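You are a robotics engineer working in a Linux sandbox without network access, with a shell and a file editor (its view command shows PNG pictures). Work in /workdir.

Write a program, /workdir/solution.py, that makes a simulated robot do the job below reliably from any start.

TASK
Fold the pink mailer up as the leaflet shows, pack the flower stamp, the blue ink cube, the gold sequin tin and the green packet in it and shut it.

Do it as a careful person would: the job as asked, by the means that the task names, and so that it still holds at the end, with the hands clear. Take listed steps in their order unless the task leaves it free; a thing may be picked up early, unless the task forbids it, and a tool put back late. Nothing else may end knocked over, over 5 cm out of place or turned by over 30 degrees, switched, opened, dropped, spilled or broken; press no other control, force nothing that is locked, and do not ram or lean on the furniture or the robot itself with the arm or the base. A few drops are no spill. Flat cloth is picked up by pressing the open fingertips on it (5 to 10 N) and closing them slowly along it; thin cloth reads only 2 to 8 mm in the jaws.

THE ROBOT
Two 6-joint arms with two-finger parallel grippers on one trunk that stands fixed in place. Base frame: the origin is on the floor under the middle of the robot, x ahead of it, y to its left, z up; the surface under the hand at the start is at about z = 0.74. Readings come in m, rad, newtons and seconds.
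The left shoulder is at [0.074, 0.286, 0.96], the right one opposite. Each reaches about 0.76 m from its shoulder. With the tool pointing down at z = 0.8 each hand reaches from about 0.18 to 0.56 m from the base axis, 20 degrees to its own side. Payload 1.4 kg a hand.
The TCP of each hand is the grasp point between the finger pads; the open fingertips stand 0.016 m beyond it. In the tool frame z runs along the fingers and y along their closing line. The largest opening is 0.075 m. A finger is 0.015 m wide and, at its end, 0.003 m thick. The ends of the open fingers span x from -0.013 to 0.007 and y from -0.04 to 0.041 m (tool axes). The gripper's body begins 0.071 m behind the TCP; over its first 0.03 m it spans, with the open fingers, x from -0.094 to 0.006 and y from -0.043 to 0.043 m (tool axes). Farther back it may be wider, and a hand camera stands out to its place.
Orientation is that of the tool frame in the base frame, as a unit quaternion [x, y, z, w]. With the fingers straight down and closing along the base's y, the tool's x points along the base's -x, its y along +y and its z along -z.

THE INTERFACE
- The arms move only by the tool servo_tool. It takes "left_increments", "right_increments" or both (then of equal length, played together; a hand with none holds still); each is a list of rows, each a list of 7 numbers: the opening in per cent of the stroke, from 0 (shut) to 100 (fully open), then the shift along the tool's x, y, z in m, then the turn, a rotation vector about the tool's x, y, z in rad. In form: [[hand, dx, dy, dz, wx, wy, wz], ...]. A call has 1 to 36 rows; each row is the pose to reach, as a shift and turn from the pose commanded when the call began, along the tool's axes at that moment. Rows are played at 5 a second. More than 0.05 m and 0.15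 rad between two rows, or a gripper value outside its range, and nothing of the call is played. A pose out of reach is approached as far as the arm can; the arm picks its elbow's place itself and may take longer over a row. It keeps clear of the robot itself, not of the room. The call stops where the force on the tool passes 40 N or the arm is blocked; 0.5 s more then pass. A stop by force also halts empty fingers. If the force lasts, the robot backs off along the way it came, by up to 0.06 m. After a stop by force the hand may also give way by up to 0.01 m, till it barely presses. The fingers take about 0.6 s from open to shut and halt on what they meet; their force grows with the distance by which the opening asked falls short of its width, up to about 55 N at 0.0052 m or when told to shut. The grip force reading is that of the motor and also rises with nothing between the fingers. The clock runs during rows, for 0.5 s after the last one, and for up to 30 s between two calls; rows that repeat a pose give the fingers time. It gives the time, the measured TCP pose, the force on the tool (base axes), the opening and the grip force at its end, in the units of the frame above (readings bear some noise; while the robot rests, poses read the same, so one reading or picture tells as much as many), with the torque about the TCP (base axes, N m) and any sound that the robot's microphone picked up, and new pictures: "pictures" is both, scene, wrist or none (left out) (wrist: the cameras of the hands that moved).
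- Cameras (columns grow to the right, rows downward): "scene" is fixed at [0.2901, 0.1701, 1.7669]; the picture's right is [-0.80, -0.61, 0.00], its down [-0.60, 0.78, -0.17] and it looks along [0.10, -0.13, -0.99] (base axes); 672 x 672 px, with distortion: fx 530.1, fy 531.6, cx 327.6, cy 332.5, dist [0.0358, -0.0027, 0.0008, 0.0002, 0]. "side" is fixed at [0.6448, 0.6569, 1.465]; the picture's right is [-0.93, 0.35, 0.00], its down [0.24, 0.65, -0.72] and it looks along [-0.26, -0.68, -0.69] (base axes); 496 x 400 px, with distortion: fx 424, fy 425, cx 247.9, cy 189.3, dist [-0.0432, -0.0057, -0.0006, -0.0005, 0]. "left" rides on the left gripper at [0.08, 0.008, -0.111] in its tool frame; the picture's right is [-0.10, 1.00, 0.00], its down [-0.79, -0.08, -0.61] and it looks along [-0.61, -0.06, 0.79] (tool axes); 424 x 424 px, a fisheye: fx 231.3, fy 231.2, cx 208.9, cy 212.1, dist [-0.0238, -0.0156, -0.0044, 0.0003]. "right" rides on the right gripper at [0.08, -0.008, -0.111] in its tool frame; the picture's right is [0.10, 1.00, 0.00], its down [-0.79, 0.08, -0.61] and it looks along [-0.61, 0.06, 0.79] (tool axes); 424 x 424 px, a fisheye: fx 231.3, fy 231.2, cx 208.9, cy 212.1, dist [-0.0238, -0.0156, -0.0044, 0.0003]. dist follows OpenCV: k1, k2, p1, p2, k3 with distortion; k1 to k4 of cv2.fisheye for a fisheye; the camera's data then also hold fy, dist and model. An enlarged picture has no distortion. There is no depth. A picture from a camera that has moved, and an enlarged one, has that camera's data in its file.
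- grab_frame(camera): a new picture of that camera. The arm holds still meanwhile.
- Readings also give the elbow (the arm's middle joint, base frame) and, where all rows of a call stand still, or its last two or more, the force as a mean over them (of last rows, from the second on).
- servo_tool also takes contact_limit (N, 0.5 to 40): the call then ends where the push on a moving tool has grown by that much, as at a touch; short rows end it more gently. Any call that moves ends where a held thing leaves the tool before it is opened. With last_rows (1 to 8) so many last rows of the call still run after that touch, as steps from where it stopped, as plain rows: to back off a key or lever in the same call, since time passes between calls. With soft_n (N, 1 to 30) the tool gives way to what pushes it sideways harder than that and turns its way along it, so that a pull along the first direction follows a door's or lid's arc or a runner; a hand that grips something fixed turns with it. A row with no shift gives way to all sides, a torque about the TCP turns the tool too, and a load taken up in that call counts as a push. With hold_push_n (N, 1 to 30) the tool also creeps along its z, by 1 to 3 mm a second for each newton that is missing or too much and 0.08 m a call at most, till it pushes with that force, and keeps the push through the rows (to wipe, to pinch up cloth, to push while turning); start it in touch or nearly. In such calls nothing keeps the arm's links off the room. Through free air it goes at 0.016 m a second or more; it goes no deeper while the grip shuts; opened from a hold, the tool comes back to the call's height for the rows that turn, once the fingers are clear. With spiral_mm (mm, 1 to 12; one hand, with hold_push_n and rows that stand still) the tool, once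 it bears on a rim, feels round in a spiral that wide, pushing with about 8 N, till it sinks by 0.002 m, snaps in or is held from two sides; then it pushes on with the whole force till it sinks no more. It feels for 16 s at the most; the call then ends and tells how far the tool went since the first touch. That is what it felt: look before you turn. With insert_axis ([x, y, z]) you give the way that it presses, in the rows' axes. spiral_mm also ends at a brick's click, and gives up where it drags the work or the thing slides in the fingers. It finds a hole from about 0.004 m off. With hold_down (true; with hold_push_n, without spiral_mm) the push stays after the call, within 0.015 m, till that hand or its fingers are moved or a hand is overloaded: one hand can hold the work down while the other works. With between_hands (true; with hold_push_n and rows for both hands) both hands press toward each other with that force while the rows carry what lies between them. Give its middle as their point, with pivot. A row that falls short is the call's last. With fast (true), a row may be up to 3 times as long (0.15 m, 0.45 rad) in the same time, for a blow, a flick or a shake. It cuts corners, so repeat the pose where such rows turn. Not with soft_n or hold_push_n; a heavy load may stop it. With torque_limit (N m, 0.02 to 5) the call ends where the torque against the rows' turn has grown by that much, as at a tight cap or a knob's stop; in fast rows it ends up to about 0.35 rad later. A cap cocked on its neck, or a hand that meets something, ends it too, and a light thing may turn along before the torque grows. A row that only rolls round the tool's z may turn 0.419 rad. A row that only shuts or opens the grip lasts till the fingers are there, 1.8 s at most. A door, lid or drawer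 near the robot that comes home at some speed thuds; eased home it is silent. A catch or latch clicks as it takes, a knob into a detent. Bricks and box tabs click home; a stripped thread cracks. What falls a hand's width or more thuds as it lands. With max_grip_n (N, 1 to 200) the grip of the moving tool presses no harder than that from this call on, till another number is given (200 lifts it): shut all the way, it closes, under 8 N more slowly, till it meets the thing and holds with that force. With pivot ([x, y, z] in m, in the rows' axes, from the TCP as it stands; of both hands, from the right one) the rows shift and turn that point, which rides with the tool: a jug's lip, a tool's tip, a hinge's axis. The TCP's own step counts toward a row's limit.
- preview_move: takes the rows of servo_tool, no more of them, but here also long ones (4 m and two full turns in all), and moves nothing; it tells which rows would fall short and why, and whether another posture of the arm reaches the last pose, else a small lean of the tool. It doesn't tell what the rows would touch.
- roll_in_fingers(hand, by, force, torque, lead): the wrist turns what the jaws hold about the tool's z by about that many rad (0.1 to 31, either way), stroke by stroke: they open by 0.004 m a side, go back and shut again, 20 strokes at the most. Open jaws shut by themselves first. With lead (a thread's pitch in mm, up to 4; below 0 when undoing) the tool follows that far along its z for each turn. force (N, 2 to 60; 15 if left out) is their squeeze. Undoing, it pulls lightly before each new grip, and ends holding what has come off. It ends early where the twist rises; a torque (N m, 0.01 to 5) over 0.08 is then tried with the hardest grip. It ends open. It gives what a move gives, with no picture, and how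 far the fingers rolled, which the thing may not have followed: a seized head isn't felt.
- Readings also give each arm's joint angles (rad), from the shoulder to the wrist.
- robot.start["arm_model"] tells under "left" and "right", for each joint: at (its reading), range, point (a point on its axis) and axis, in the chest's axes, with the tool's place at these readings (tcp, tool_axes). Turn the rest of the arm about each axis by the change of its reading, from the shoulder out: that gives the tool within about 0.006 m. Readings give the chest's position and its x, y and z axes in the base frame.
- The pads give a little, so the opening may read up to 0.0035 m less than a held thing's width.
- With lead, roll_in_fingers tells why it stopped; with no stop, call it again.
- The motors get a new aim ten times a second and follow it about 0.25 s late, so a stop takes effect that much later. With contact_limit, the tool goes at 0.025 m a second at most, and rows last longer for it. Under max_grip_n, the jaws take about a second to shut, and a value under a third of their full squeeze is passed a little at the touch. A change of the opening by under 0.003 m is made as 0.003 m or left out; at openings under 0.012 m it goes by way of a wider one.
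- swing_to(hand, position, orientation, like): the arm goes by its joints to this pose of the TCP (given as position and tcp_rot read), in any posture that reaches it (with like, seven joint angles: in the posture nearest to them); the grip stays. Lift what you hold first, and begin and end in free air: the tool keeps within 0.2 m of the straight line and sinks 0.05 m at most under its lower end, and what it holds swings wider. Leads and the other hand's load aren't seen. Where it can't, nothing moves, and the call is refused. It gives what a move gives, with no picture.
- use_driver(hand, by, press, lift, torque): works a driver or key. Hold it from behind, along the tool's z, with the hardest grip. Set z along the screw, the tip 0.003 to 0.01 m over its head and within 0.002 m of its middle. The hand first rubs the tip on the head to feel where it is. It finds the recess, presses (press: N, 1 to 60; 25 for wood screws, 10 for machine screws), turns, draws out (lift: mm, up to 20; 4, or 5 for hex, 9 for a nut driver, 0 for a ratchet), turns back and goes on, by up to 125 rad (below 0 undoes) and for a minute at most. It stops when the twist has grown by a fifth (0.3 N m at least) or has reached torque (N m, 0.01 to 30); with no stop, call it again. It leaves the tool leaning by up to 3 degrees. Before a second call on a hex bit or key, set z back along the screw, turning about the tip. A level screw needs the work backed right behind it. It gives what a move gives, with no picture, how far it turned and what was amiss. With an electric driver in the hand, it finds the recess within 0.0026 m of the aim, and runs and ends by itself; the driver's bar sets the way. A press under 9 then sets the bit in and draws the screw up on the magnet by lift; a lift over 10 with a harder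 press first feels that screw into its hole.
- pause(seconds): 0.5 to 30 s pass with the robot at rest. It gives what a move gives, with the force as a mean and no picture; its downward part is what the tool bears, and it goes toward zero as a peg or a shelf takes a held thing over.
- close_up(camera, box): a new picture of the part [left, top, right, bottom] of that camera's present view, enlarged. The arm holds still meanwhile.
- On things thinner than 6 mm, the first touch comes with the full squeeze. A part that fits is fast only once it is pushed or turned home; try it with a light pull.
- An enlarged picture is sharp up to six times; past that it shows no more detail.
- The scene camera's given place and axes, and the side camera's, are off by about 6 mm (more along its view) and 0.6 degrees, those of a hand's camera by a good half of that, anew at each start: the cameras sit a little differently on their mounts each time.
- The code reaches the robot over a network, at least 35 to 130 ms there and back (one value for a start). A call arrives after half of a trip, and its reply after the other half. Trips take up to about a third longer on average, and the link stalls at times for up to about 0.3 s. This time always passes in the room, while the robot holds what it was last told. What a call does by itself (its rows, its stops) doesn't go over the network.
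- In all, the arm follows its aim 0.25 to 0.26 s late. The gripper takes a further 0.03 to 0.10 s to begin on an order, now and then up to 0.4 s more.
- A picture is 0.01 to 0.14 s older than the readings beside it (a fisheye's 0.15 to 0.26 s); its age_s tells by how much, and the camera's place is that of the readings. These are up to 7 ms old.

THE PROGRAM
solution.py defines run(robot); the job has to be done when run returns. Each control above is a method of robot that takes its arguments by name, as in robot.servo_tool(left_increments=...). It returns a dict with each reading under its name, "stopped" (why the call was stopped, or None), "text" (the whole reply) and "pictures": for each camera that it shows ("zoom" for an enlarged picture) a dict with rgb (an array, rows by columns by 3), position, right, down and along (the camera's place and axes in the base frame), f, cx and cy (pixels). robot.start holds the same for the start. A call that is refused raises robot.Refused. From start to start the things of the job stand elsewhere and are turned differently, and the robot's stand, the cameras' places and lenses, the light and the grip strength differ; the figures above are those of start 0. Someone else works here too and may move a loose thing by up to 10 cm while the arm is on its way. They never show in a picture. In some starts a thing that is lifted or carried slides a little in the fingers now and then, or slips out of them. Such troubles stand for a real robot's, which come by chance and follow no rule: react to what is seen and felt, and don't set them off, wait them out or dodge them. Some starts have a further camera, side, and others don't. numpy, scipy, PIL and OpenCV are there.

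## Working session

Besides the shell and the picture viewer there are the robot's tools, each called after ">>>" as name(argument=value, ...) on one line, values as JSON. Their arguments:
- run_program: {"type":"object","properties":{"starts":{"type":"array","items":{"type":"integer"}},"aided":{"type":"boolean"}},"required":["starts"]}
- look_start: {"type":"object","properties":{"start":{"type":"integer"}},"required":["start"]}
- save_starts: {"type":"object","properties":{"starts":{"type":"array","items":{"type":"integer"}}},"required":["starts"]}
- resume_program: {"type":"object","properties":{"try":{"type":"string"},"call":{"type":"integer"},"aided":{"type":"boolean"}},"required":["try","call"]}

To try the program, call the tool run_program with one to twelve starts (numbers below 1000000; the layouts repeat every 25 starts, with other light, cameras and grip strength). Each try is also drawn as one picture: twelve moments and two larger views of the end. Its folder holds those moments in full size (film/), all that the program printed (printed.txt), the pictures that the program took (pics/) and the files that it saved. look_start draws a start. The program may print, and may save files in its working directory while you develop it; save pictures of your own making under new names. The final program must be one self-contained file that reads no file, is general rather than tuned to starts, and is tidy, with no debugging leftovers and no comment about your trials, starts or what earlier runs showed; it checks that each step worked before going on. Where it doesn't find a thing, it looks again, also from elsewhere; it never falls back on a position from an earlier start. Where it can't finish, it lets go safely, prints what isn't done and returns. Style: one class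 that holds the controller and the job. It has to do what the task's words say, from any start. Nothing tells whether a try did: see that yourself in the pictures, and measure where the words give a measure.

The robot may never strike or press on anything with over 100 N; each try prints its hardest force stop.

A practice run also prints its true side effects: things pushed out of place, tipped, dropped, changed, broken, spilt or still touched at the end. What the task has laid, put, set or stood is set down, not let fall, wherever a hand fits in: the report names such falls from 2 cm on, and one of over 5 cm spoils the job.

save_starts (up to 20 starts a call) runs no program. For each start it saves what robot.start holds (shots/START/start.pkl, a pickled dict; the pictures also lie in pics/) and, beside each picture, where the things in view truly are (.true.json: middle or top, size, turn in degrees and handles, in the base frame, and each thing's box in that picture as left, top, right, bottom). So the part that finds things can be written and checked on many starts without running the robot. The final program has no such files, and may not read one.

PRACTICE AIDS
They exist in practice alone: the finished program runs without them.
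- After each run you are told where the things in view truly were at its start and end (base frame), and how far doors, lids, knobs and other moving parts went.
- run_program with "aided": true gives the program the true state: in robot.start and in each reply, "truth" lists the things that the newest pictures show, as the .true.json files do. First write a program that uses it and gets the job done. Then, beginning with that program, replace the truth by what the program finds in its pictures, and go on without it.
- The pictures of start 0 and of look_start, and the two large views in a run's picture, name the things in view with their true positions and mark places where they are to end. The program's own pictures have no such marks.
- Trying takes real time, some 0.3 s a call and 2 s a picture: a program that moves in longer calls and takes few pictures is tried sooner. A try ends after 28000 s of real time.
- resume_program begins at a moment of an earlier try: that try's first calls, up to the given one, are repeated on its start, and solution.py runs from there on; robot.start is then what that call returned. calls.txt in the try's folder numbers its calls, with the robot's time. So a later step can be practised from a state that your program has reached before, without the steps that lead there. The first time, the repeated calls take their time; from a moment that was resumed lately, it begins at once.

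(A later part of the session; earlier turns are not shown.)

```bash
cd /workdir; ls; ls dev; wc -l dev/*.py | tail -80; cat mk.sh
```

```text
dev
last.sh
mk.sh
mo.py
pics
runs
shots
solution.py
start0
v
dry.py
e1.py
e10.py
e11.py
e12.py
e13.py
e14.py
e15.py
e16.py
e17.py
e18.py
e19.py
e2.py
e20.py
e21.py
e22.py
e23.py
e24.py
e25.py
e26.py
e27.py
e28.py
e29.py
e3.py
e30.py
e31.py
e32.py
e33.py
e34.py
e35.py
e36.py
e37.py
e38.py
e39.py
e4.py
e40.py
e41.py
e42.py
e43.py
e44.py
e5.py
e6.py
e7.py
e8.py
e9.py
est.py
geo.py
help.py
kin.py
lib.py
model.py
prim.py
prim2.py
probe.py
util.py
   24 dev/dry.py
   14 dev/e1.py
   17 dev/e10.py
   15 dev/e11.py
   18 dev/e12.py
   16 dev/e13.py
   13 dev/e14.py
   15 dev/e15.py
   12 dev/e16.py
   10 dev/e17.py
   15 dev/e18.py
   25 dev/e19.py
   16 dev/e2.py
   23 dev/e20.py
   22 dev/e21.py
    7 dev/e22.py
    5 dev/e23.py
   15 dev/e24.py
   23 dev/e25.py
   16 dev/e26.py
   24 dev/e27.py
   11 dev/e28.py
    8 dev/e29.py
   16 dev/e3.py
   14 dev/e30.py
   12 dev/e31.py
   27 dev/e32.py
   35 dev/e33.py
    3 dev/e34.py
    4 dev/e35.py
    9 dev/e36.py
   10 dev/e37.py
   17 dev/e38.py
   11 dev/e39.py
   17 dev/e4.py
    9 dev/e40.py
   12 dev/e41.py
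   16 dev/e42.py
   13 dev/e43.py
   10 dev/e44.py
   17 dev/e5.py
    5 dev/e6.py
   16 dev/e7.py
   10 dev/e8.py
   16 dev/e9.py
  189 dev/est.py
   42 dev/geo.py
   46 dev/help.py
   30 dev/kin.py
   95 dev/lib.py
   84 dev/model.py
  302 dev/prim.py
   87 dev/prim2.py
   15 dev/probe.py
   12 dev/util.py
 1565 total
#!/bin/bash
cd /workdir; cat dev/lib.py dev/model.py dev/kin.py dev/est.py "$@" > /workdir/solution.py
```

```bash
cd /workdir; cat dev/lib.py dev/model.py dev/kin.py
```

```text
import numpy as np, cv2, pickle, os, json, time
from scipy.spatial.transform import Rotation as Rot, Slerp
np.set_printoptions(precision=4, suppress=True, linewidth=170)
DOWN=np.diag([-1.,1.,-1.])
def Rx(a): return Rot.from_euler('x',a,degrees=True).as_matrix()
def Ry(a): return Rot.from_euler('y',a,degrees=True).as_matrix()
def Rz(a): return Rot.from_euler('z',a,degrees=True).as_matrix()
def A(*a): return np.array(a,float)
def project(pic,P):
    P=np.asarray(P,float).reshape(-1,3)-pic['position']
    x,y,z=P@np.asarray(pic['right']),P@np.asarray(pic['down']),P@np.asarray(pic['along'])
    fy=pic.get('fy',pic['f']); d=pic.get('dist')
    if pic.get('model')=='fisheye':
        r=np.hypot(x,y)+1e-12; t=np.minimum(np.arctan2(r,z),1.35); t2=t*t
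        s=t*(1+t2*(d[0]+t2*(d[1]+t2*(d[2]+t2*d[3]))))/r; x,y=x*s,y*s
    else:
        z=np.maximum(z,.005); x,y=x/z,y/z
        if d is not None:
            r2=x*x+y*y; k=1+r2*(d[0]+r2*(d[1]+r2*d[4]))
            x,y=x*k+2*d[2]*x*y+d[3]*(r2+2*x*x), y*k+d[2]*(r2+2*y*y)+2*d[3]*x*y
    return np.c_[pic['f']*x+pic['cx'],fy*y+pic['cy']]
class Dev:
    def __init__(s,robot,state=None):
        s.robot=robot; s.r=dict(robot.start); s.n=0; s.pics=dict(robot.start.get('pictures',{})); s.truth={}
        s.cmd={h:s.pose(h) for h in('left','right')}; s.grip={'left':100.,'right':100.}; s.mem={}
        s.note(robot.start)
        if state:
            with open(f'/workdir/runs/{state[0]}/states.pkl','rb') as f:
                while True:
                    try: t=pickle.load(f)
                    except EOFError: break
                    if t['n']==state[1]: st=t
            s.st=st
            s.cmd,s.grip,s.n,s.mem=st['cmd'],st['grip'],st['n'],st['mem']
            s.r={**st['r'],**s.r}; s.pics={**st['pics'],**s.pics}; s.truth={**st['truth'],**s.truth}
    def note(s,r):
        s.r.update({k:v for k,v in r.items() if k not in('pictures','truth')})
        for k,p in r.get('pictures',{}).items(): s.pics[k]=p
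        for t in r.get('truth',[]) or []: s.truth[t['name']]=dict(t,n=s.n)
    def call(s,name,**kw):
        r=getattr(s.robot,name)(**kw); s.n+=1; s.note(r); s.last=r
        return r
    def save(s):
        with open('states.pkl','ab') as f: pickle.dump(dict(cmd=s.cmd,grip=s.grip,n=s.n,mem=s.mem,r=s.r,truth=s.truth,x=s.e.x,P=s.e.P,pics={k:{a:b for a,b in p.items() if a!='rgb'} for k,p in s.pics.items()}),f)
    def pose(s,h): return np.array(s.r[h+'_position'],float),Rot.from_quat(s.r[h+'_tcp_rot']).as_matrix()
    def F(s,h): return np.array(s.r[h+'_contact_force'])
    def dense(s,h,way,step,turn):
        p,R=s.cmd[h]; g=s.grip[h]; out=[]
        for w in way:
            p1=p if w[0] is None else np.asarray(w[0],float); R1=R if len(w)<2 or w[1] is None else w[1]; g1=g if len(w)<3 or w[2] is None else w[2]
            rv=Rot.from_matrix(R.T@R1).as_rotvec()
            n=max(1,int(np.ceil(max(np.linalg.norm(p1-p)/step,np.linalg.norm(rv)/turn)-1e-6)))
            for i in range(1,n+1): out.append((p+(p1-p)*i/n,R@Rot.from_rotvec(rv*i/n).as_matrix(),g+(g1-g)*i/n))
            p,R,g=p1,R1,g1
        return out
    def move(s,left=None,right=None,step=.03,turn=.12,pictures=None,quiet=False,**kw):
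        import re
        ways={h:s.dense(h,w,step,turn) for h,w in(('left',left),('right',right)) if w}
        n=max(len(w) for w in ways.values())
        for w in ways.values(): w+= [w[-1]]*(n-len(w))
        for i in range(0,n,36):
            args={}
            for h,w in ways.items():
                p0,R0=s.cmd[h]
                args[h+'_increments']=[[float(np.clip(g,0,100)),*map(float,R0.T@(p-p0)),*map(float,Rot.from_matrix(R0.T@R).as_rotvec())] for p,R,g in w[i:i+36]]
            if pictures and i+36>=n: args['pictures']=pictures
            r=s.call('servo_tool',**args,**kw)
            if r['stopped']:
                print('STOPPED',r['stopped'][:90])
                k=i+int(re.search(r'row (\d+)',r['stopped']).group(1))-1
                rest={h:ways[h][k:] if h in ways else [(*s.cmd[h],s.grip[h])] for h in s.cmd}
                for h in s.cmd: s.cmd[h]=s.pose(h); s.grip[h]=rest[h][0][2]
                if 'left the tool' in r['stopped']: return s.move(**rest,step=step,turn=turn,pictures=pictures,quiet=quiet,**kw)
                break
            for h,w in ways.items():
                p,R,g=w[i:i+36][-1]; s.cmd[h]=(p,R); s.grip[h]=g
        if not quiet:
            for h in ways: s.show(h)
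        return r
    def show(s,h):
        p,R=s.pose(h); pc,Rc=s.cmd[h]
        print(f'#{s.n} t={s.r["t"]} {h} p={p} err={np.round((p-pc)*1000,1)} rot={np.round(np.degrees(Rot.from_matrix(R@Rc.T).as_rotvec()),1)} F={s.F(h)} gap={s.r[h+"_finger_gap"]} gf={s.r[h+"_grasp_force"]} q={np.round(np.delete(s.r[h+"_joint angles"],2),2)}')
    def zoom(s,cam,P,half):
        pic=s.pics[cam]; uv=project(pic,P)[0]
        d=np.linalg.norm(np.asarray(P)-pic['position']); k=half*pic['f']/d
        W,H={'scene':(672,672),'side':(496,400)}.get(cam,(424,424))
        u=np.clip(uv[0],k,W-k); v=np.clip(uv[1],k*H/W,H-k*H/W)
        r=s.call('close_up',camera=cam,box=[int(u-k),int(v-k*H/W),int(u+k),int(v+k*H/W)])
        return r['pictures']['zoom']
    def angles(s,only=None):
        t={n:s.truth.get('pink mailer '+k) for n,k in TRUE.items()}; m=s.truth['pink mailer']
        print('   ang:',' '.join(f"{n}={v['now']:.1f}{'' if v['n']==s.n else '*'}" for n,v in t.items() if v and (n in only.split() if only else abs(v['now'])>.4)),'|',m['centre'],m['yaw']+90,m['tilt'])
    def tang(s): return {n:s.truth['pink mailer '+k]['now'] for n,k in TRUE.items() if 'pink mailer '+k in s.truth}
    def box(s):
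        m=s.truth['pink mailer']; return A(*m['centre'][:2],.74),Rz(m['yaw']+90)
def _mir(pts): return [(x,-y) for x,y in pts][::-1]
def _panels():
    ear=[(64.3,94.8),(122,94.8),(120,127),(106,152),(68,152),(64.3,148)]
    notch=[(-124.3+11*np.cos(a),11*np.sin(a)) for a in np.radians([90,60,30,0,-30,-60,-90])]
    corner=[(277.5+22*np.sin(a),60.2+22*np.cos(a)) for a in np.radians([90,67.5,45,22.5,0])]
    P={'base':(None,None,None,[(-61.5,-98.2),(61.5,-98.2),(61.5,98.2),(-61.5,98.2)]),
       'front':('base',(-61.5,0),(0,1),[(-61.5,-94.8),(-61.5,94.8),(-124.3,94.8)]+notch+[(-124.3,-94.8)]),
       'back':('base',(61.5,0),(0,-1),[(61.5,94.8),(61.5,-94.8),(124.7,-94.8),(124.7,94.8)]),
       'lid':('back',(124.7,0),(0,-1),[(124.7,87.4),(124.7,-87.4),(243.8,-87.4),(243.8,87.4)]),
       'tuck':('lid',(243.8,0),(0,-1),[(243.8,82.2),(243.8,-82.2)]+_mir(corner)+corner)}
    side={'fear':('front',94.8,[(-122,94.8),(-64.3,94.8),(-64.3,148),(-68,152),(-106,152),(-120,127)]),
          'bear':('back',94.8,ear),
          'outer':('base',98.2,[(-61.5,98.2),(61.5,98.2),(62.8,105),(62.8,161.3),(-62.8,161.3),(-62.8,105)]),
          'top':('outer',161.3,[(-58.7,161.3),(58.7,161.3),(58.4,168.1),(-58.4,168.1)]),
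          'inner':('top',168.1,[(-58.4,168.1),(58.4,168.1),(55.8,228.5),(44.5,228.5),(42.5,231.5),(22.5,231.5),(20.5,228.5),(-20.5,228.5),(-22.5,231.5),(-42.5,231.5),(-44.5,228.5),(-55.8,228.5)]),
          'wing':('lid',87.4,[(127,87.4),(236,87.4),(217.5,140.5),(177,140.5),(163,132.5),(151,124),(139,112.5),(132,104),(128,96)])}
    for s,t in((1,'L'),(-1,'R')):
        for n,(par,y,pts) in side.items():
            if s<0: pts=[(x,-y_) for x,y_ in [pts[1],pts[0]]+pts[:1:-1]]
            P[n+t]=(par+t if par in side else par,(0,s*y),(s,0),pts)
    return {n:(par,h and A(*h,1.5)/1000,ax and A(*ax,0),np.c_[np.array(pts,float),np.full(len(pts),1.5)]/1000) for n,(par,h,ax,pts) in P.items()}
PANELS=_panels()
SLOTS=[np.array([(x-12.5,y-2.2,1.5),(x-12.5,y+2.2,1.5),(x+12.5,y+2.2,1.5),(x+12.5,y-2.2,1.5)])/1000 for x in(-32.5,32.5) for y in(-91.4,91.4)]
TRUE={'front':'front wall','back':'back wall','lid':'lid','tuck':'tuck flap'}
for t,w in(('L','left'),('R','right')):
    TRUE.update({'fear'+t:w+' front ear','bear'+t:w+' back ear','outer'+t:w+' outer wall','top'+t:w+' wall top','inner'+t:w+' inner wall','wing'+t:w+' lid wing'})
def frames(ang):
    T={}
    for n,(par,h,ax,pts) in PANELS.items():
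        if par is None: T[n]=(np.eye(3),np.zeros(3)); continue
        R=cv2.Rodrigues(ax*np.radians(ang.get(n,0.)))[0]; Rp,tp=T[par]
        T[n]=(Rp@R,Rp@(h-R@h)+tp)
    return T
def chroma(rgb):
    f=cv2.GaussianBlur(rgb.astype(np.float32),(0,0),.7)
    return (f[...,0]+f[...,2]-2*f[...,1])/(f.sum(2)+40)
def flat_edges(step=.004):
    pts,nor=[],[]
    loops=[p[3] for p in PANELS.values()]+SLOTS
    for poly in loops:
        for a,b in zip(poly,np.roll(poly,-1,0)):
            L=np.linalg.norm(b-a); k=int(L/step)
            for t in (np.arange(k)+.5)/max(k,1):
                pts.append(a+(b-a)*t); nor.append(np.cross((b-a)/L,A(0,0,1)))
    pts,nor=np.array(pts),np.array(nor)
    def inside(q): 
        f=lambda poly: cv2.pointPolygonTest((poly[:,:2]*1000).astype(np.float32),(float(q[0]*1000),float(q[1]*1000)),False)>=0
        return any(f(p[3]) for p in PANELS.values()) and not any(f(s) for s in SLOTS)
    keep=np.array([not inside(p+n*.0012) and not inside(p+n*.0036) for p,n in zip(pts,nor)])
    return pts[keep],nor[keep]
FE,FN=flat_edges()
def moved(pic,x):
    R=Rot.from_rotvec(x[3:6]).as_matrix()
    return dict(pic,position=pic['position']+x[:3],right=R@pic['right'],down=R@pic['down'],along=R@pic['along'])
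def fit_cam(pic,c,B,verbose=False):
    """camera pose correction from the flat blank at c,B"""
    ch=chroma(pic['rgb']); H,W=ch.shape; x=np.zeros(6)
    lum=cv2.GaussianBlur(pic['rgb'].astype(np.float32).sum(2),(0,0),.7)
    P=FE@B.T+c; N=FN@B.T
    for it,rad in enumerate([30,30,20,20,12,12,6,6,3,3,3]):
        cam=moved(pic,x); view=P-cam['position']
        Q=P+np.sign((view*N).sum(1))[:,None]*A(0,0,.0015)
        uv=project(cam,Q); t=project(cam,Q+np.cross(A(0,0,1),N)*.001)-uv; n=np.c_[t[:,1],-t[:,0]]; n/=np.linalg.norm(n,axis=1)[:,None]
        n*=np.sign(((project(cam,Q+N*.001)-uv)*n).sum(1))[:,None]
        s=np.arange(-rad-2,rad+2.01,.5); g=(uv[:,None]+s[None,:,None]*n[:,None]).astype(np.float32)
        v=cv2.remap(ch,g[...,0],g[...,1],cv2.INTER_LINEAR,borderValue=np.nan); l=cv2.remap(lum,g[...,0],g[...,1],cv2.INTER_LINEAR)
        d=np.nan_to_num(v[:,:-4]-v[:,4:]); s2=s[2:-2]; d[(l[:,4:]<.4*l[:,:-4])]=0
        j=np.clip((d*np.exp(-.5*(s2/rad/1.5)**2)).argmax(1),1,len(s2)-2); i=np.arange(len(j)); a,b,e=d[i,j-1],d[i,j],d[i,j+1]
        off=s2[j]+.5*np.clip(.5*(a-e)/np.minimum(a-2*b+e,-1e-9),-1,1); ok=(b>.05)&(view@cam['along']>.02)
        J=np.stack([((project(moved(pic,x+dx),Q)-uv)*n).sum(1)/1e-4 for dx in np.eye(6)*1e-4],1)
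        dx=np.zeros(6); pr=np.diag(1/A(.02,.02,.02,.08,.08,.08)**2)
        for _ in range(5):
            sg=max(.4,rad/4); w=ok/(1+((off-J@dx)/sg)**2)/sg**2
            dx=np.linalg.solve(J.T@(J*w[:,None])+pr,J.T@(w*off)-pr@x)
        x+=dx
    res=(off-J@dx)[ok]
    return x,ok.sum(),np.median(abs(res))
def draw(pic,c,B,ang={},k=2):
    im=cv2.resize(pic['rgb'],None,fx=k,fy=k,interpolation=cv2.INTER_CUBIC); T=frames(ang)
    for n,poly in [(n,p[3]) for n,p in PANELS.items()]+[('base',s) for s in SLOTS]:
        R,t=T[n]; q=np.concatenate([np.linspace(a,b,8) for a,b in zip(poly,np.roll(poly,-1,0))])
        uv=(project(pic,(q@R.T+t)@B.T+c)+.5)*k-.5
        cv2.polylines(im,[np.round(np.clip(uv,-5e3,5e3)*16).astype(np.int32)],True,(0,0,255),1,cv2.LINE_AA,4)
    return im
def rod(v): return cv2.Rodrigues(np.asarray(v,float))[0]
def rvec(R): return Rot.from_matrix(R).as_rotvec()
class Kin:
    def __init__(s,m,chest):
        k=[0,1,3,4,5,6]
        s.at=np.array(m['at'])[k]; s.lim=np.array(m['range'])[k]; s.pt=np.array(m['point'])[k]+chest; s.ax=np.array(m['axis'])[k]
        s.ax/=np.linalg.norm(s.ax,axis=1)[:,None]
        s.tcp=np.array(m['tcp'])+chest; s.R=Rot.from_matrix(np.array(m['tool_axes']).T).as_matrix()
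    def fk(s,q,full=False):
        R=np.eye(3); t=np.zeros(3); P=[]; X=[]
        for p,a,d in zip(s.pt,s.ax,q-s.at):
            P.append(R@p+t); X.append(R@a); r=rod(a*d); t=t+R@(p-r@p); R=R@r
        if full: return R@s.tcp+t,R@s.R,np.array(P),np.array(X)
        return R@s.tcp+t,R@s.R
    def ik(s,p,R,q,margin=.03,shift=0,off=np.zeros(3)):
        """p is the place of the point off; the turn gives way first"""
        q=np.array(q,float); lo,hi=s.lim[:,0]+margin,s.lim[:,1]-margin; lo[2]=.36; lo=lo+shift; hi=hi+shift
        for w in(.2,.015):
            for _ in range(25):
                p0,R0,P,X=s.fk(q,True); p0=p0+R0@off; e=np.r_[p-p0,w*cv2.Rodrigues(R@R0.T)[0].ravel()]
                if np.linalg.norm(e)<1e-4: return q,0.,0.
                J=np.c_[np.cross(X,p0-P),w*X].T; free=np.ones(6,bool)
                for k in range(3):
                    Jf=J*free; dq=np.linalg.solve(Jf.T@Jf+w*w*2.5e-4*np.eye(6),Jf.T@e); stuck=((q<=lo)&(dq<0))|((q>=hi)&(dq>0))
                    if not (stuck&free).any(): break
                    free&=~stuck
                q=np.clip(q+dq*min(1,.3/(abs(dq).max()+1e-12)),lo,hi)
                if abs(dq).max()<1e-3: break
        return q,np.linalg.norm(e[:3]),np.degrees(np.linalg.norm(e[3:])/w)
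def qof(r,h): return np.delete(np.array(r[h+'_joint angles'],float),2)
```

```bash
cd /workdir; cat dev/est.py dev/help.py
```

```text
TABLE=.74; STIFF=A(180,280,110,11.5,14,9)
NAMES=[n for n in PANELS if n!='base']
ARM={'left':0,'right':21}; SCENE=42; BOX=48; ANG={n:54+i for i,n in enumerate(NAMES)}; NX=54+len(NAMES)
CHAIN={}
for _n,_p in PANELS.items(): CHAIN[_n]=[] if _p[0] is None else CHAIN[_p[0]]+[_n]
def _outline(poly,step=.004):
    P,N=[],[]
    for a,b in zip(poly,np.roll(poly,-1,0)):
        L=np.linalg.norm(b-a); k=max(1,int(round(L/step)))
        for t in (np.arange(k)+.5)/k: P.append(a+(b-a)*t); N.append(np.cross((b-a)/L,A(0,0,1)))
    return np.array(P),np.array(N)
RIM=[(n,*_outline(p[3])) for n,p in PANELS.items()]+[('base',*_outline(s)) for s in SLOTS]
def sample(img,g): return cv2.remap(img,g[...,0].astype(np.float32),g[...,1].astype(np.float32),cv2.INTER_LINEAR,borderValue=np.nan)
class Est:
    def __init__(s,start):
        s.kin={h:Kin(start['arm_model'][h],np.array(start['chest position'])) for h in ARM}
        d=np.radians(1); sd=np.r_[A(8,8,4)/1000,A(.3,.6,1)*d,A(1,1,2.5,2.5,2.5)*d,A(1,1.5,5,8)/1000,[.004]*3,[.3*d]*3]
        s.x=np.zeros(NX)
        for o in ARM.values(): s.x[o+11:o+15]=A(.5,1.8,8,12)/1000
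        s.P=np.diag(np.r_[sd,sd,A(6,6,9)/1000,[.6*d]*3,.1,.1,1e-4,1e-4,1e-4,.3,[1e-3]*len(NAMES)]**2); s.x[BOX+2]=TABLE
    def load(s,h,q):
        p,R,P,X=s.kin[h].fk(q,True)
        ms=np.array([(P[1]+P[2])/2,(P[2]+P[3])/2,(P[3]+P[4])/2,P[4],p+R@A(-.044,0,-.09)]); m=A(1.5,1,.45,.4,.7)
        out=[]
        for j in range(1,5):
            v=m[j-1:]@(ms[j-1:]-P[j]); out.append(-9.81*(v[1]*X[j][0]-v[0]*X[j][1]))
        return np.array(out)
    def dq(s,h,q,x=None,g=None):
        a=(s.x if x is None else x)[ARM[h]:]; d=np.r_[0,a[6:11]]; d[1:5]+=a[11:15]*(s.load(h,q) if g is None else g); return d
    def hand(s,h,q,x=None,g=None):
        a=(s.x if x is None else x)[ARM[h]:]; K=s.kin[h]; p,R=K.fk(q+s.dq(h,q,x,g)); Z=rod(a[3:6])
        return Z@(p-K.pt[0])+K.pt[0]+a[:3],Z@R
    def command(s,h,p,R,q,off=np.zeros(3)):
        a=s.x[ARM[h]:]; K=s.kin[h]; Z=rod(a[3:6]); d=s.dq(h,q)
        qt,e,f=K.ik(Z.T@(p-K.pt[0]-a[:3])+K.pt[0],Z.T@R,q+d,shift=d,off=off)
        return qt-s.dq(h,qt-d),e,f
    def camera(s,pic,x=None):
        x=s.x if x is None else x; C=np.c_[pic['right'],pic['down'],pic['along']]
        if pic['cam'] not in ARM:
            return pic['position']+x[SCENE:SCENE+3],rod(x[SCENE+3:SCENE+6])@C
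        h=pic['cam']; p0,R0=pic['read']; p,R=s.hand(h,pic['q'],x,pic['g']); a=x[ARM[h]:]
        return p+R@(R0.T@(pic['position']-p0)+a[15:18]),R@rod(a[18:21])@R0.T@C
    def placed(s,pic,x=None,extra=np.zeros(6)):
        p,C=s.camera(pic,x); C=rod(extra[3:])@C
        return dict(pic,position=p+extra[:3],right=C[:,0],down=C[:,1],along=C[:,2])
    def tag(s,pic,cam,r):
        pic=dict(pic,cam=cam)
        if cam in ARM: q=qof(r,cam); pic.update(q=q,read=s.kin[cam].fk(q),g=s.load(cam,q),pose=(np.array(r[cam+'_position']),Rot.from_quat(r[cam+'_tcp_rot']).as_matrix()),gap=r[cam+'_finger_gap'])
        return pic
    def fingers(s,pic,radii=(30,30,20,12,8,5,4,4)):
        h=pic['cam']; o=ARM[h]+15; p0,R0=pic['pose']; C0=R0.T@np.c_[pic['right'],pic['down'],pic['along']]; t0=R0.T@(pic['position']-p0)
        L=[((6,0,16),(-4.9,0,16),4),((-4.9,0,16),(-16,0,4),8),((-16,0,4),(-26.6,0,-13),12),((6,2.9,16),(6,0,16),3),((6,7.66,-10.9),(6,2.9,16),12),((6,15.6,-30),(6,7.66,-10.9),12)]
        P=np.concatenate([A(*a)+np.outer(np.linspace(.15,.85,n),A(*b)-A(*a)) for a,b,n in L])/1000+A(0,pic['gap']/2,0); T=np.concatenate([np.tile(A(*b)-A(*a),(n,1)) for a,b,n in L])*1e-5
        sg=np.repeat([1,-1],len(P)); P=np.r_[P,P*A(1,-1,1)]; T=np.r_[T,T*A(1,-1,1)]
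        lum=cv2.GaussianBlur(pic['rgb'].astype(np.float32).sum(2),(0,0),1.0); x=s.x.copy(); Lam=np.linalg.inv(s.P)
        def see(m,Q): C=rod(m[3:])@C0; return project(dict(pic,position=t0+m[:3],right=C[:,0],down=C[:,1],along=C[:,2]),Q)
        for rad in radii:
            m=x[o:o+6]; uv=see(m,P); t=see(m,P+T)-uv; n=np.c_[t[:,1],-t[:,0]]*-sg[:,None]; n/=np.linalg.norm(n,axis=1)[:,None]
            u=np.arange(-rad-2,rad+2.01,.25); l=sample(lum,uv[:,None]+u[None,:,None]*n[:,None]); d=np.nan_to_num(l[:,8:]-l[:,:-8]); off=u[4:-4][d.argmax(1)]; ok=d.max(1)>25
            J=np.zeros((len(P),NX)); J[:,o:o+6]=np.stack([((see(m+e,P)-uv)*n).sum(1)/1e-5 for e in np.eye(6)*1e-5],1); dx=np.zeros(NX); sd=max(.7,rad/4)
            for _ in range(5):
                w=.5*ok/(1+((off-J@dx)/sd)**2)/sd**2; H=J.T@(J*w[:,None])+Lam; dx=np.linalg.solve(H,J.T@(w*off)-Lam@(x-s.x))
            x+=dx
        s.x=x; s.P=np.linalg.inv(H)
        return int((ok&(abs(off)<1)).sum()),len(P),np.round(x[o:o+6]*1000,1)
    def box(s,x=None):
        b=(s.x if x is None else x)[BOX:]; return b[:3].copy(),rod(A(b[3],b[4],0))@rod(A(0,0,b[5]))
    def angles(s,x=None): return {n:np.degrees((s.x if x is None else x)[i]) for n,i in ANG.items()}
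    def world(s,x=None):
        c,B=s.box(x); return {n:(B@R,B@t+c) for n,(R,t) in frames(s.angles(x)).items()}
    def reset(s,i,mean,sd):
        s.P[i,:]=0; s.P[:,i]=0; s.P[i,i]=sd**2
        if mean is not None: s.x[i]=mean
    def bent(s,sd=5,**ang):
        for n,a in ang.items(): s.reset(ANG[n],None if a is None else np.radians(a),np.radians(sd))
    def shifted(s,m=.01,deg=4):
        for i,v in((0,m),(1,m),(5,np.radians(deg))): s.P[BOX+i,BOX+i]+=v*v
    def edges(s,cam,T):
        H,W=cam['rgb'].shape[:2]; mask=np.zeros((H,W),np.uint8); parts=[]
        order=[0]+list(range(len(PANELS),len(RIM)))+list(range(1,len(PANELS)))
        for k in order:
            n,P,N=RIM[k]; R,t=T[n]; P=P@R.T+t; N=N@R.T; z=R[:,2]*.0015
            a,b=project(cam,P+z),project(cam,P-z); px=lambda u:np.round(np.clip(u,-3e3,3e3)*8).astype(np.int32)
            if k<len(PANELS):
                for u in(a,b): cv2.fillPoly(mask,[px(u)],255,cv2.LINE_8,3)
                cv2.fillPoly(mask,[px((a+b)/2)],255,cv2.LINE_8,3)
            else: cv2.fillPoly(mask,[px((a+b)/2)],0,cv2.LINE_8,3)
            m=(a+b)/2; t=project(cam,P+np.cross(R[:,2],N)*.001)-m; nn=np.c_[t[:,1],-t[:,0]]; nn/=np.linalg.norm(nn,axis=1)[:,None]+1e-9
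            nn*=np.where(((project(cam,P+N*.001)-m)*nn).sum(1)<0,-1,1)[:,None]
            up=((a-b)*nn).sum(1)>0
            parts.append((np.where(up[:,None],P+z,P-z),np.where(up[:,None],a,b),nn,np.full(len(P),list(PANELS).index(n))))
        Q,uv,nn,who=map(np.concatenate,zip(*parts))
        v=Q-cam['position']; front=v@cam['along']>.45*np.linalg.norm(v,axis=1)
        m=sample(mask.astype(np.float32),uv[:,None]+A(1.8,2.8)[None,:,None]*nn[:,None])
        ok=front&(m.max(1)<128)
        return Q[ok],uv[ok],nn[ok],who[ok]
    def observe(s,pics,radii=(20,14,10,6,4,3,3)):
        n=NX+6*len(pics); x0=np.r_[s.x,np.zeros(n-NX)]; x=x0.copy(); Lam=np.zeros((n,n)); Lam[:NX,:NX]=np.linalg.inv(s.P)
        maps=[]
        for k,pic in enumerate(pics):
            sd=np.repeat(A(.0006,.002) if pic['cam'] in ARM else A(.0002,.0003),3); i=np.arange(6)+NX+6*k; Lam[i,i]=1/sd**2
            maps.append((chroma(pic['rgb']),cv2.GaussianBlur(pic['rgb'].astype(np.float32).sum(2),(0,0),.7)))
        for rad in radii:
            T=s.world(x); c,B=s.box(x); Js,offs,info=[],[],[]
            for k,pic in enumerate(pics):
                e=NX+6*k; cam=s.placed(pic,x,x[e:e+6]); Q,uv,nn,who=s.edges(cam,T)
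                if len(Q)<3: info.append((0,0)); continue
                u=np.arange(-rad-2,rad+2.01,.5); g=uv[:,None]+u[None,:,None]*nn[:,None]; v,l=sample(maps[k][0],g),sample(maps[k][1],g)
                d=np.nan_to_num(v[:,:-4]-v[:,4:]); u=u[2:-2]; d[l[:,4:]<.4*l[:,:-4]]=0
                j=np.clip((d*np.exp(-.5*(u/rad/1.5)**2)).argmax(1),1,len(u)-2); i=np.arange(len(j)); a,b,f=d[i,j-1],d[i,j],d[i,j+1]
                off=u[j]+.5*np.clip(.5*(a-f)/np.minimum(a-2*b+f,-1e-9),-1,1); ok=b>.05; info.append((len(Q),int((ok&(abs(off)<1.2)).sum())))
                Q,uv,nn,who,off=Q[ok],uv[ok],nn[ok],who[ok],off[ok]
                G=np.stack([((project(cam,Q+dx)-uv)*nn).sum(1)/1e-4 for dx in np.eye(3)*1e-4],1)
                J=np.zeros((len(Q),n)); Jc=-np.c_[G,np.cross(Q-cam['position'],G)]; J[:,e:e+6]=Jc
                p0,C0=s.camera(pic,x); o=ARM.get(pic['cam'],SCENE)
                for i in range(o,o+(21 if o!=SCENE else 6)):
                    y=x.copy(); y[i]+=1e-5; p1,C1=s.camera(pic,y); D=C1@np.linalg.inv(C0)
                    J[:,i]=Jc@np.r_[p1-p0,D[2,1],D[0,2],D[1,0]]/1e-5
                J[:,BOX:BOX+6]=np.c_[G,np.cross(Q-c,G)]
                for nm,i in ANG.items():
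                    m=np.isin(who,[a for a,b in enumerate(PANELS) if nm in CHAIN[b]]); R,t=T[nm]
                    J[m,i]=np.cross(Q[m]-(R@PANELS[nm][1]+t),G[m])@(R@PANELS[nm][2])
                Js.append(J); offs.append(off)
            if not Js: return info
            J,off=np.concatenate(Js),np.concatenate(offs); dx=np.zeros(n); sg=max(.6,rad/4)
            for _ in range(5):
                w=.3/(1+((off-J@dx)/sg)**2)/sg**2; Hs=J.T@(J*w[:,None])+Lam
                dx=np.linalg.solve(Hs,J.T@(w*off)-Lam@(x-x0))
            x+=dx
        s.x=x[:NX]; s.P=np.linalg.inv(Hs)[:NX,:NX]; s.extra=x[NX:]
        return info
class Bot(Dev):
    def __init__(s,robot,state=None):
        Dev.__init__(s,robot,state)
        if not state: s.mem.update(start={k:robot.start[k] for k in('arm_model','chest position')},q={h:qof(s.r,h) for h in ARM})
        s.e=Est(s.mem['start']); s.q=s.mem['q']
        if state: s.e.x,s.e.P=s.st['x'],s.st['P']
        s.off=s.mem.setdefault('off',{h:A(0,0,.016) for h in ARM}); s.force=s.mem.setdefault('force',{h:np.zeros(3) for h in ARM})
    def pic(s,cam): return s.e.tag(s.pics[cam],cam,s.r)
    def tip(s,h):
        q=qof(s.r,h); p,R=s.e.hand(h,q); p0,R0=s.e.kin[h].fk(q); p1,R1=s.pose(h); D=R@R0.T; p,R=p+D@(p1-p0),D@R1
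        return p+R@s.off[h],R
    def aim(s,h):
        p,R=s.e.hand(h,s.q[h]); return p+R@s.off[h],R
    def path(s,h,way,step,turn):
        p,R=s.aim(h); g=s.grip[h]; F=s.force[h]; out=[]
        for w in way:
            w=tuple(w)+(None,)*(4-len(w)); p1,R1,g1,F1=[a if b is None else b for a,b in zip((p,R,g,F),w)]
            rv=rvec(R.T@R1); n=max(1,int(np.ceil(max(np.linalg.norm(p1-p)/step,np.linalg.norm(rv)/turn,np.linalg.norm(F1-F)/4)-1e-6)))
            for t in np.arange(1,n+1)/n: out.append((p+(p1-p)*t,R@rod(rv*t),g+(g1-g)*t,F+(F1-F)*t))
            p,R,g,F=p1,R1,g1,F1
        return out
    def go(s,left=None,right=None,step=.025,turn=.11,pictures=None,hold=0,**kw):
        """waypoints (tip, R, grip, force) in the true frame"""
        plan={}; s.save(); worst=0
        for h,way in(('left',left),('right',right)):
            if not way: continue
            q=s.q[h]; plan[h]=[]; K=s.e.kin[h]
            for p,R,g,F in s.path(h,way,step,turn):
                q,e,f=s.e.command(h,p,R,q,s.off[h]); worst=max(worst,f)
                if e>.003 or f>25: raise RuntimeError(f'{h} unreachable {p} {e} {f} {q}')
                p0,R0,P,X=K.fk(q,True); tau=np.cross(X,p0+R0@s.off[h]-P)@F
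                plan[h].append((*K.fk(q+tau/STIFF),g))
            plan[h]+=[plan[h][-1]]*hold; s.q[h]=q; s.force[h]=F
        if worst>1: print('   gave way',round(worst,1))
        r=s.move(**plan,step=.05,turn=.149,pictures=pictures,quiet=True,**kw)
        if 'out of reach' in r['text']: raise RuntimeError([l for l in r['text'].split('\n') if 'reach' in l])
        if r['stopped']:
            for h in ARM: s.cmd[h]=s.pose(h); s.q[h]=qof(s.r,h); s.force[h]=np.zeros(3)
        for h in plan: s.tell(h)
        for l in r['text'].split('\n'):
            if any(w in l for w in('sound','click','thud','heard')): print('   >>',l)
        return r
    def tell(s,h):
        c,B=s.e.box(); p,R=s.tip(h); a,Ra=s.aim(h)
        print(f'#{s.n} t={s.r["t"]} {h[0]} tip={np.round((p-c)@B*1000,1)} err={np.round((p-a)@B*1000,1)} rot={np.degrees(np.linalg.norm(rvec(R@Ra.T))):.1f} F={np.round(s.F(h)@B,1)} gap={s.r[h+"_finger_gap"]*1000:.1f}')
    def at(s,x,y,z): c,B=s.e.box(); return c+B@A(x,y,z)/1000
    def ori(s,M): return s.e.box()[1]@M@DOWN
    def calib(s):
        c,B=s.box(); s.e.x[BOX:BOX+2]=c[:2]; s.e.x[BOX+5]=np.arctan2(B[1,0],B[0,0]); s.e.reset(BOX,None,.0004); s.e.reset(BOX+1,None,.0004); s.e.reset(BOX+5,None,.005)
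        for k,(rx,ry,rz) in enumerate([(0,-10,0),(0,-35,60),(20,-20,-60),(-20,-30,0)]):
            w={}
            for h,sg in(('left',1),('right',-1)):
                p=s.at(30,sg*170,110); sh=s.e.kin[h].pt[0]; az=np.degrees(np.arctan2(*(p-sh)[1::-1]))
                w[h]=[(p,Rz(az)@Rx(-sg*(rx+10))@Ry(ry)@Rz(-sg*rz)@DOWN,100)]
            s.go(**w,pictures='wrist' if k else 'both',hold=1,step=.04,turn=.14)
            if k==0:
                for h in ARM: print(s.e.fingers(s.e.tag(s.call('close_up',camera=h,box=[120,140,300,320])['pictures']['zoom'],h,s.r)))
            print(s.e.observe([s.pic(h) for h in list(ARM)+([] if k else ['scene'])],(30,30,20,14,10,6,4,3,3)),np.round(s.e.extra*1000,1))
SG={'left':1,'right':-1}
def loc(d,h): c,B=d.e.box(); return (d.tip(h)[0]-c)@B*1000
def laim(d,h): c,B=d.e.box(); return (d.aim(h)[0]-c)@B*1000
def both(d,*pts,M=None,g=None,hands=SG,**kw):
    w={}
    for h in hands:
        s=SG[h]; S=np.diag([1,s,1]); w[h]=[(d.at(p[0],s*p[1],p[2]),None if M is None else d.ori(S@M@S),g) for p in pts]
    return d.go(**w,**kw)
def touch(d,pts,z=4,need=2.5):
    z={h:z for h in pts}; todo=list(pts)
    for k in range(8):
        d.go(**{h:[(d.at(*pts[h],z[h]),)] for h in todo},hold=1)
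        todo=[h for h in todo if loc(d,h)[2]-z[h]<need]
        if not todo: break
        for h in todo: z[h]-=2
    for h in pts:
        R=d.tip(h)[1]; d.off[h]=d.off[h]+A(0,0,loc(d,h)[2]/1000/-R[2,2])
    print('off',d.off)
def look(d,cams=('left','right','scene'),radii=(14,10,6,4,3,3),sh=.003):
    if sh: d.e.shifted(sh,sh*300)
    info=d.e.observe([d.pic(c) for c in cams],radii); c,B=d.e.box(); print('   look',info,np.round(c,4),round(np.degrees(np.arctan2(B[1,0],B[0,0])),2))
def W(d,p=None,M=None,g=None,F=None):
    return (None if p is None else d.at(*p),None if M is None else d.ori(M),g,None if F is None else d.e.box()[1]@A(*F))
def one(d,h,*pts,M=None,g=None,F=None,**kw):
    return d.go(**{h:[W(d,p,M,g,F) for p in pts]},**kw)
def two(d,L,R,ML=None,MR=None,g=None,**kw):
    return d.go(**{h:[W(d,p,M,g) for p in pts] for h,pts,M in(('left',L,ML),('right',R,MR))},**kw)
def azim(d,h,p):
    v=(d.at(*p)-d.e.kin[h].pt[0])@d.e.box()[1]; return np.degrees(np.arctan2(v[1],v[0]))
def reach(d,h,pts,M,margin=.015):
    K=d.e.kin[h]; q=d.q[h]
    for p in pts:
        R=d.ori(M); P=d.at(*p)-R@d.off[h]; u=(P-K.pt[0])*A(1,1,0); q,e,f=d.e.command(h,P+margin*u/np.linalg.norm(u),R,q)
        if e>.001 or f>.5: return False
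    return True
def first(d,h,pts,Ms):
    for k,M in enumerate(Ms):
        if reach(d,h,pts,M): print('   posture',h,k); return M
    raise RuntimeError('no posture '+h)
def hold(d,h,H,N=20,p0=8,g=100,M=None,z=3):
    d.off[h]=A(.006,0,.016)
    if M is None: M=first(d,h,[(*H,0),(*H,40)],[Rz(azim(d,h,(*H,0)))@Ry(-p) for p in range(p0,50,4)])
    d.go(**{h:[W(d,(*H,z+30),M,g),W(d,(*H,z+8))]})
    d.go(**{h:[W(d,(*H,z-1)),W(d,F=(0,0,-N))]},step=.005)
def unhold(d,h,up=35):
    p=laim(d,h); d.go(**{h:[W(d,F=(0,0,0)),W(d,(p[0],p[1],p[2]+up))]})
```

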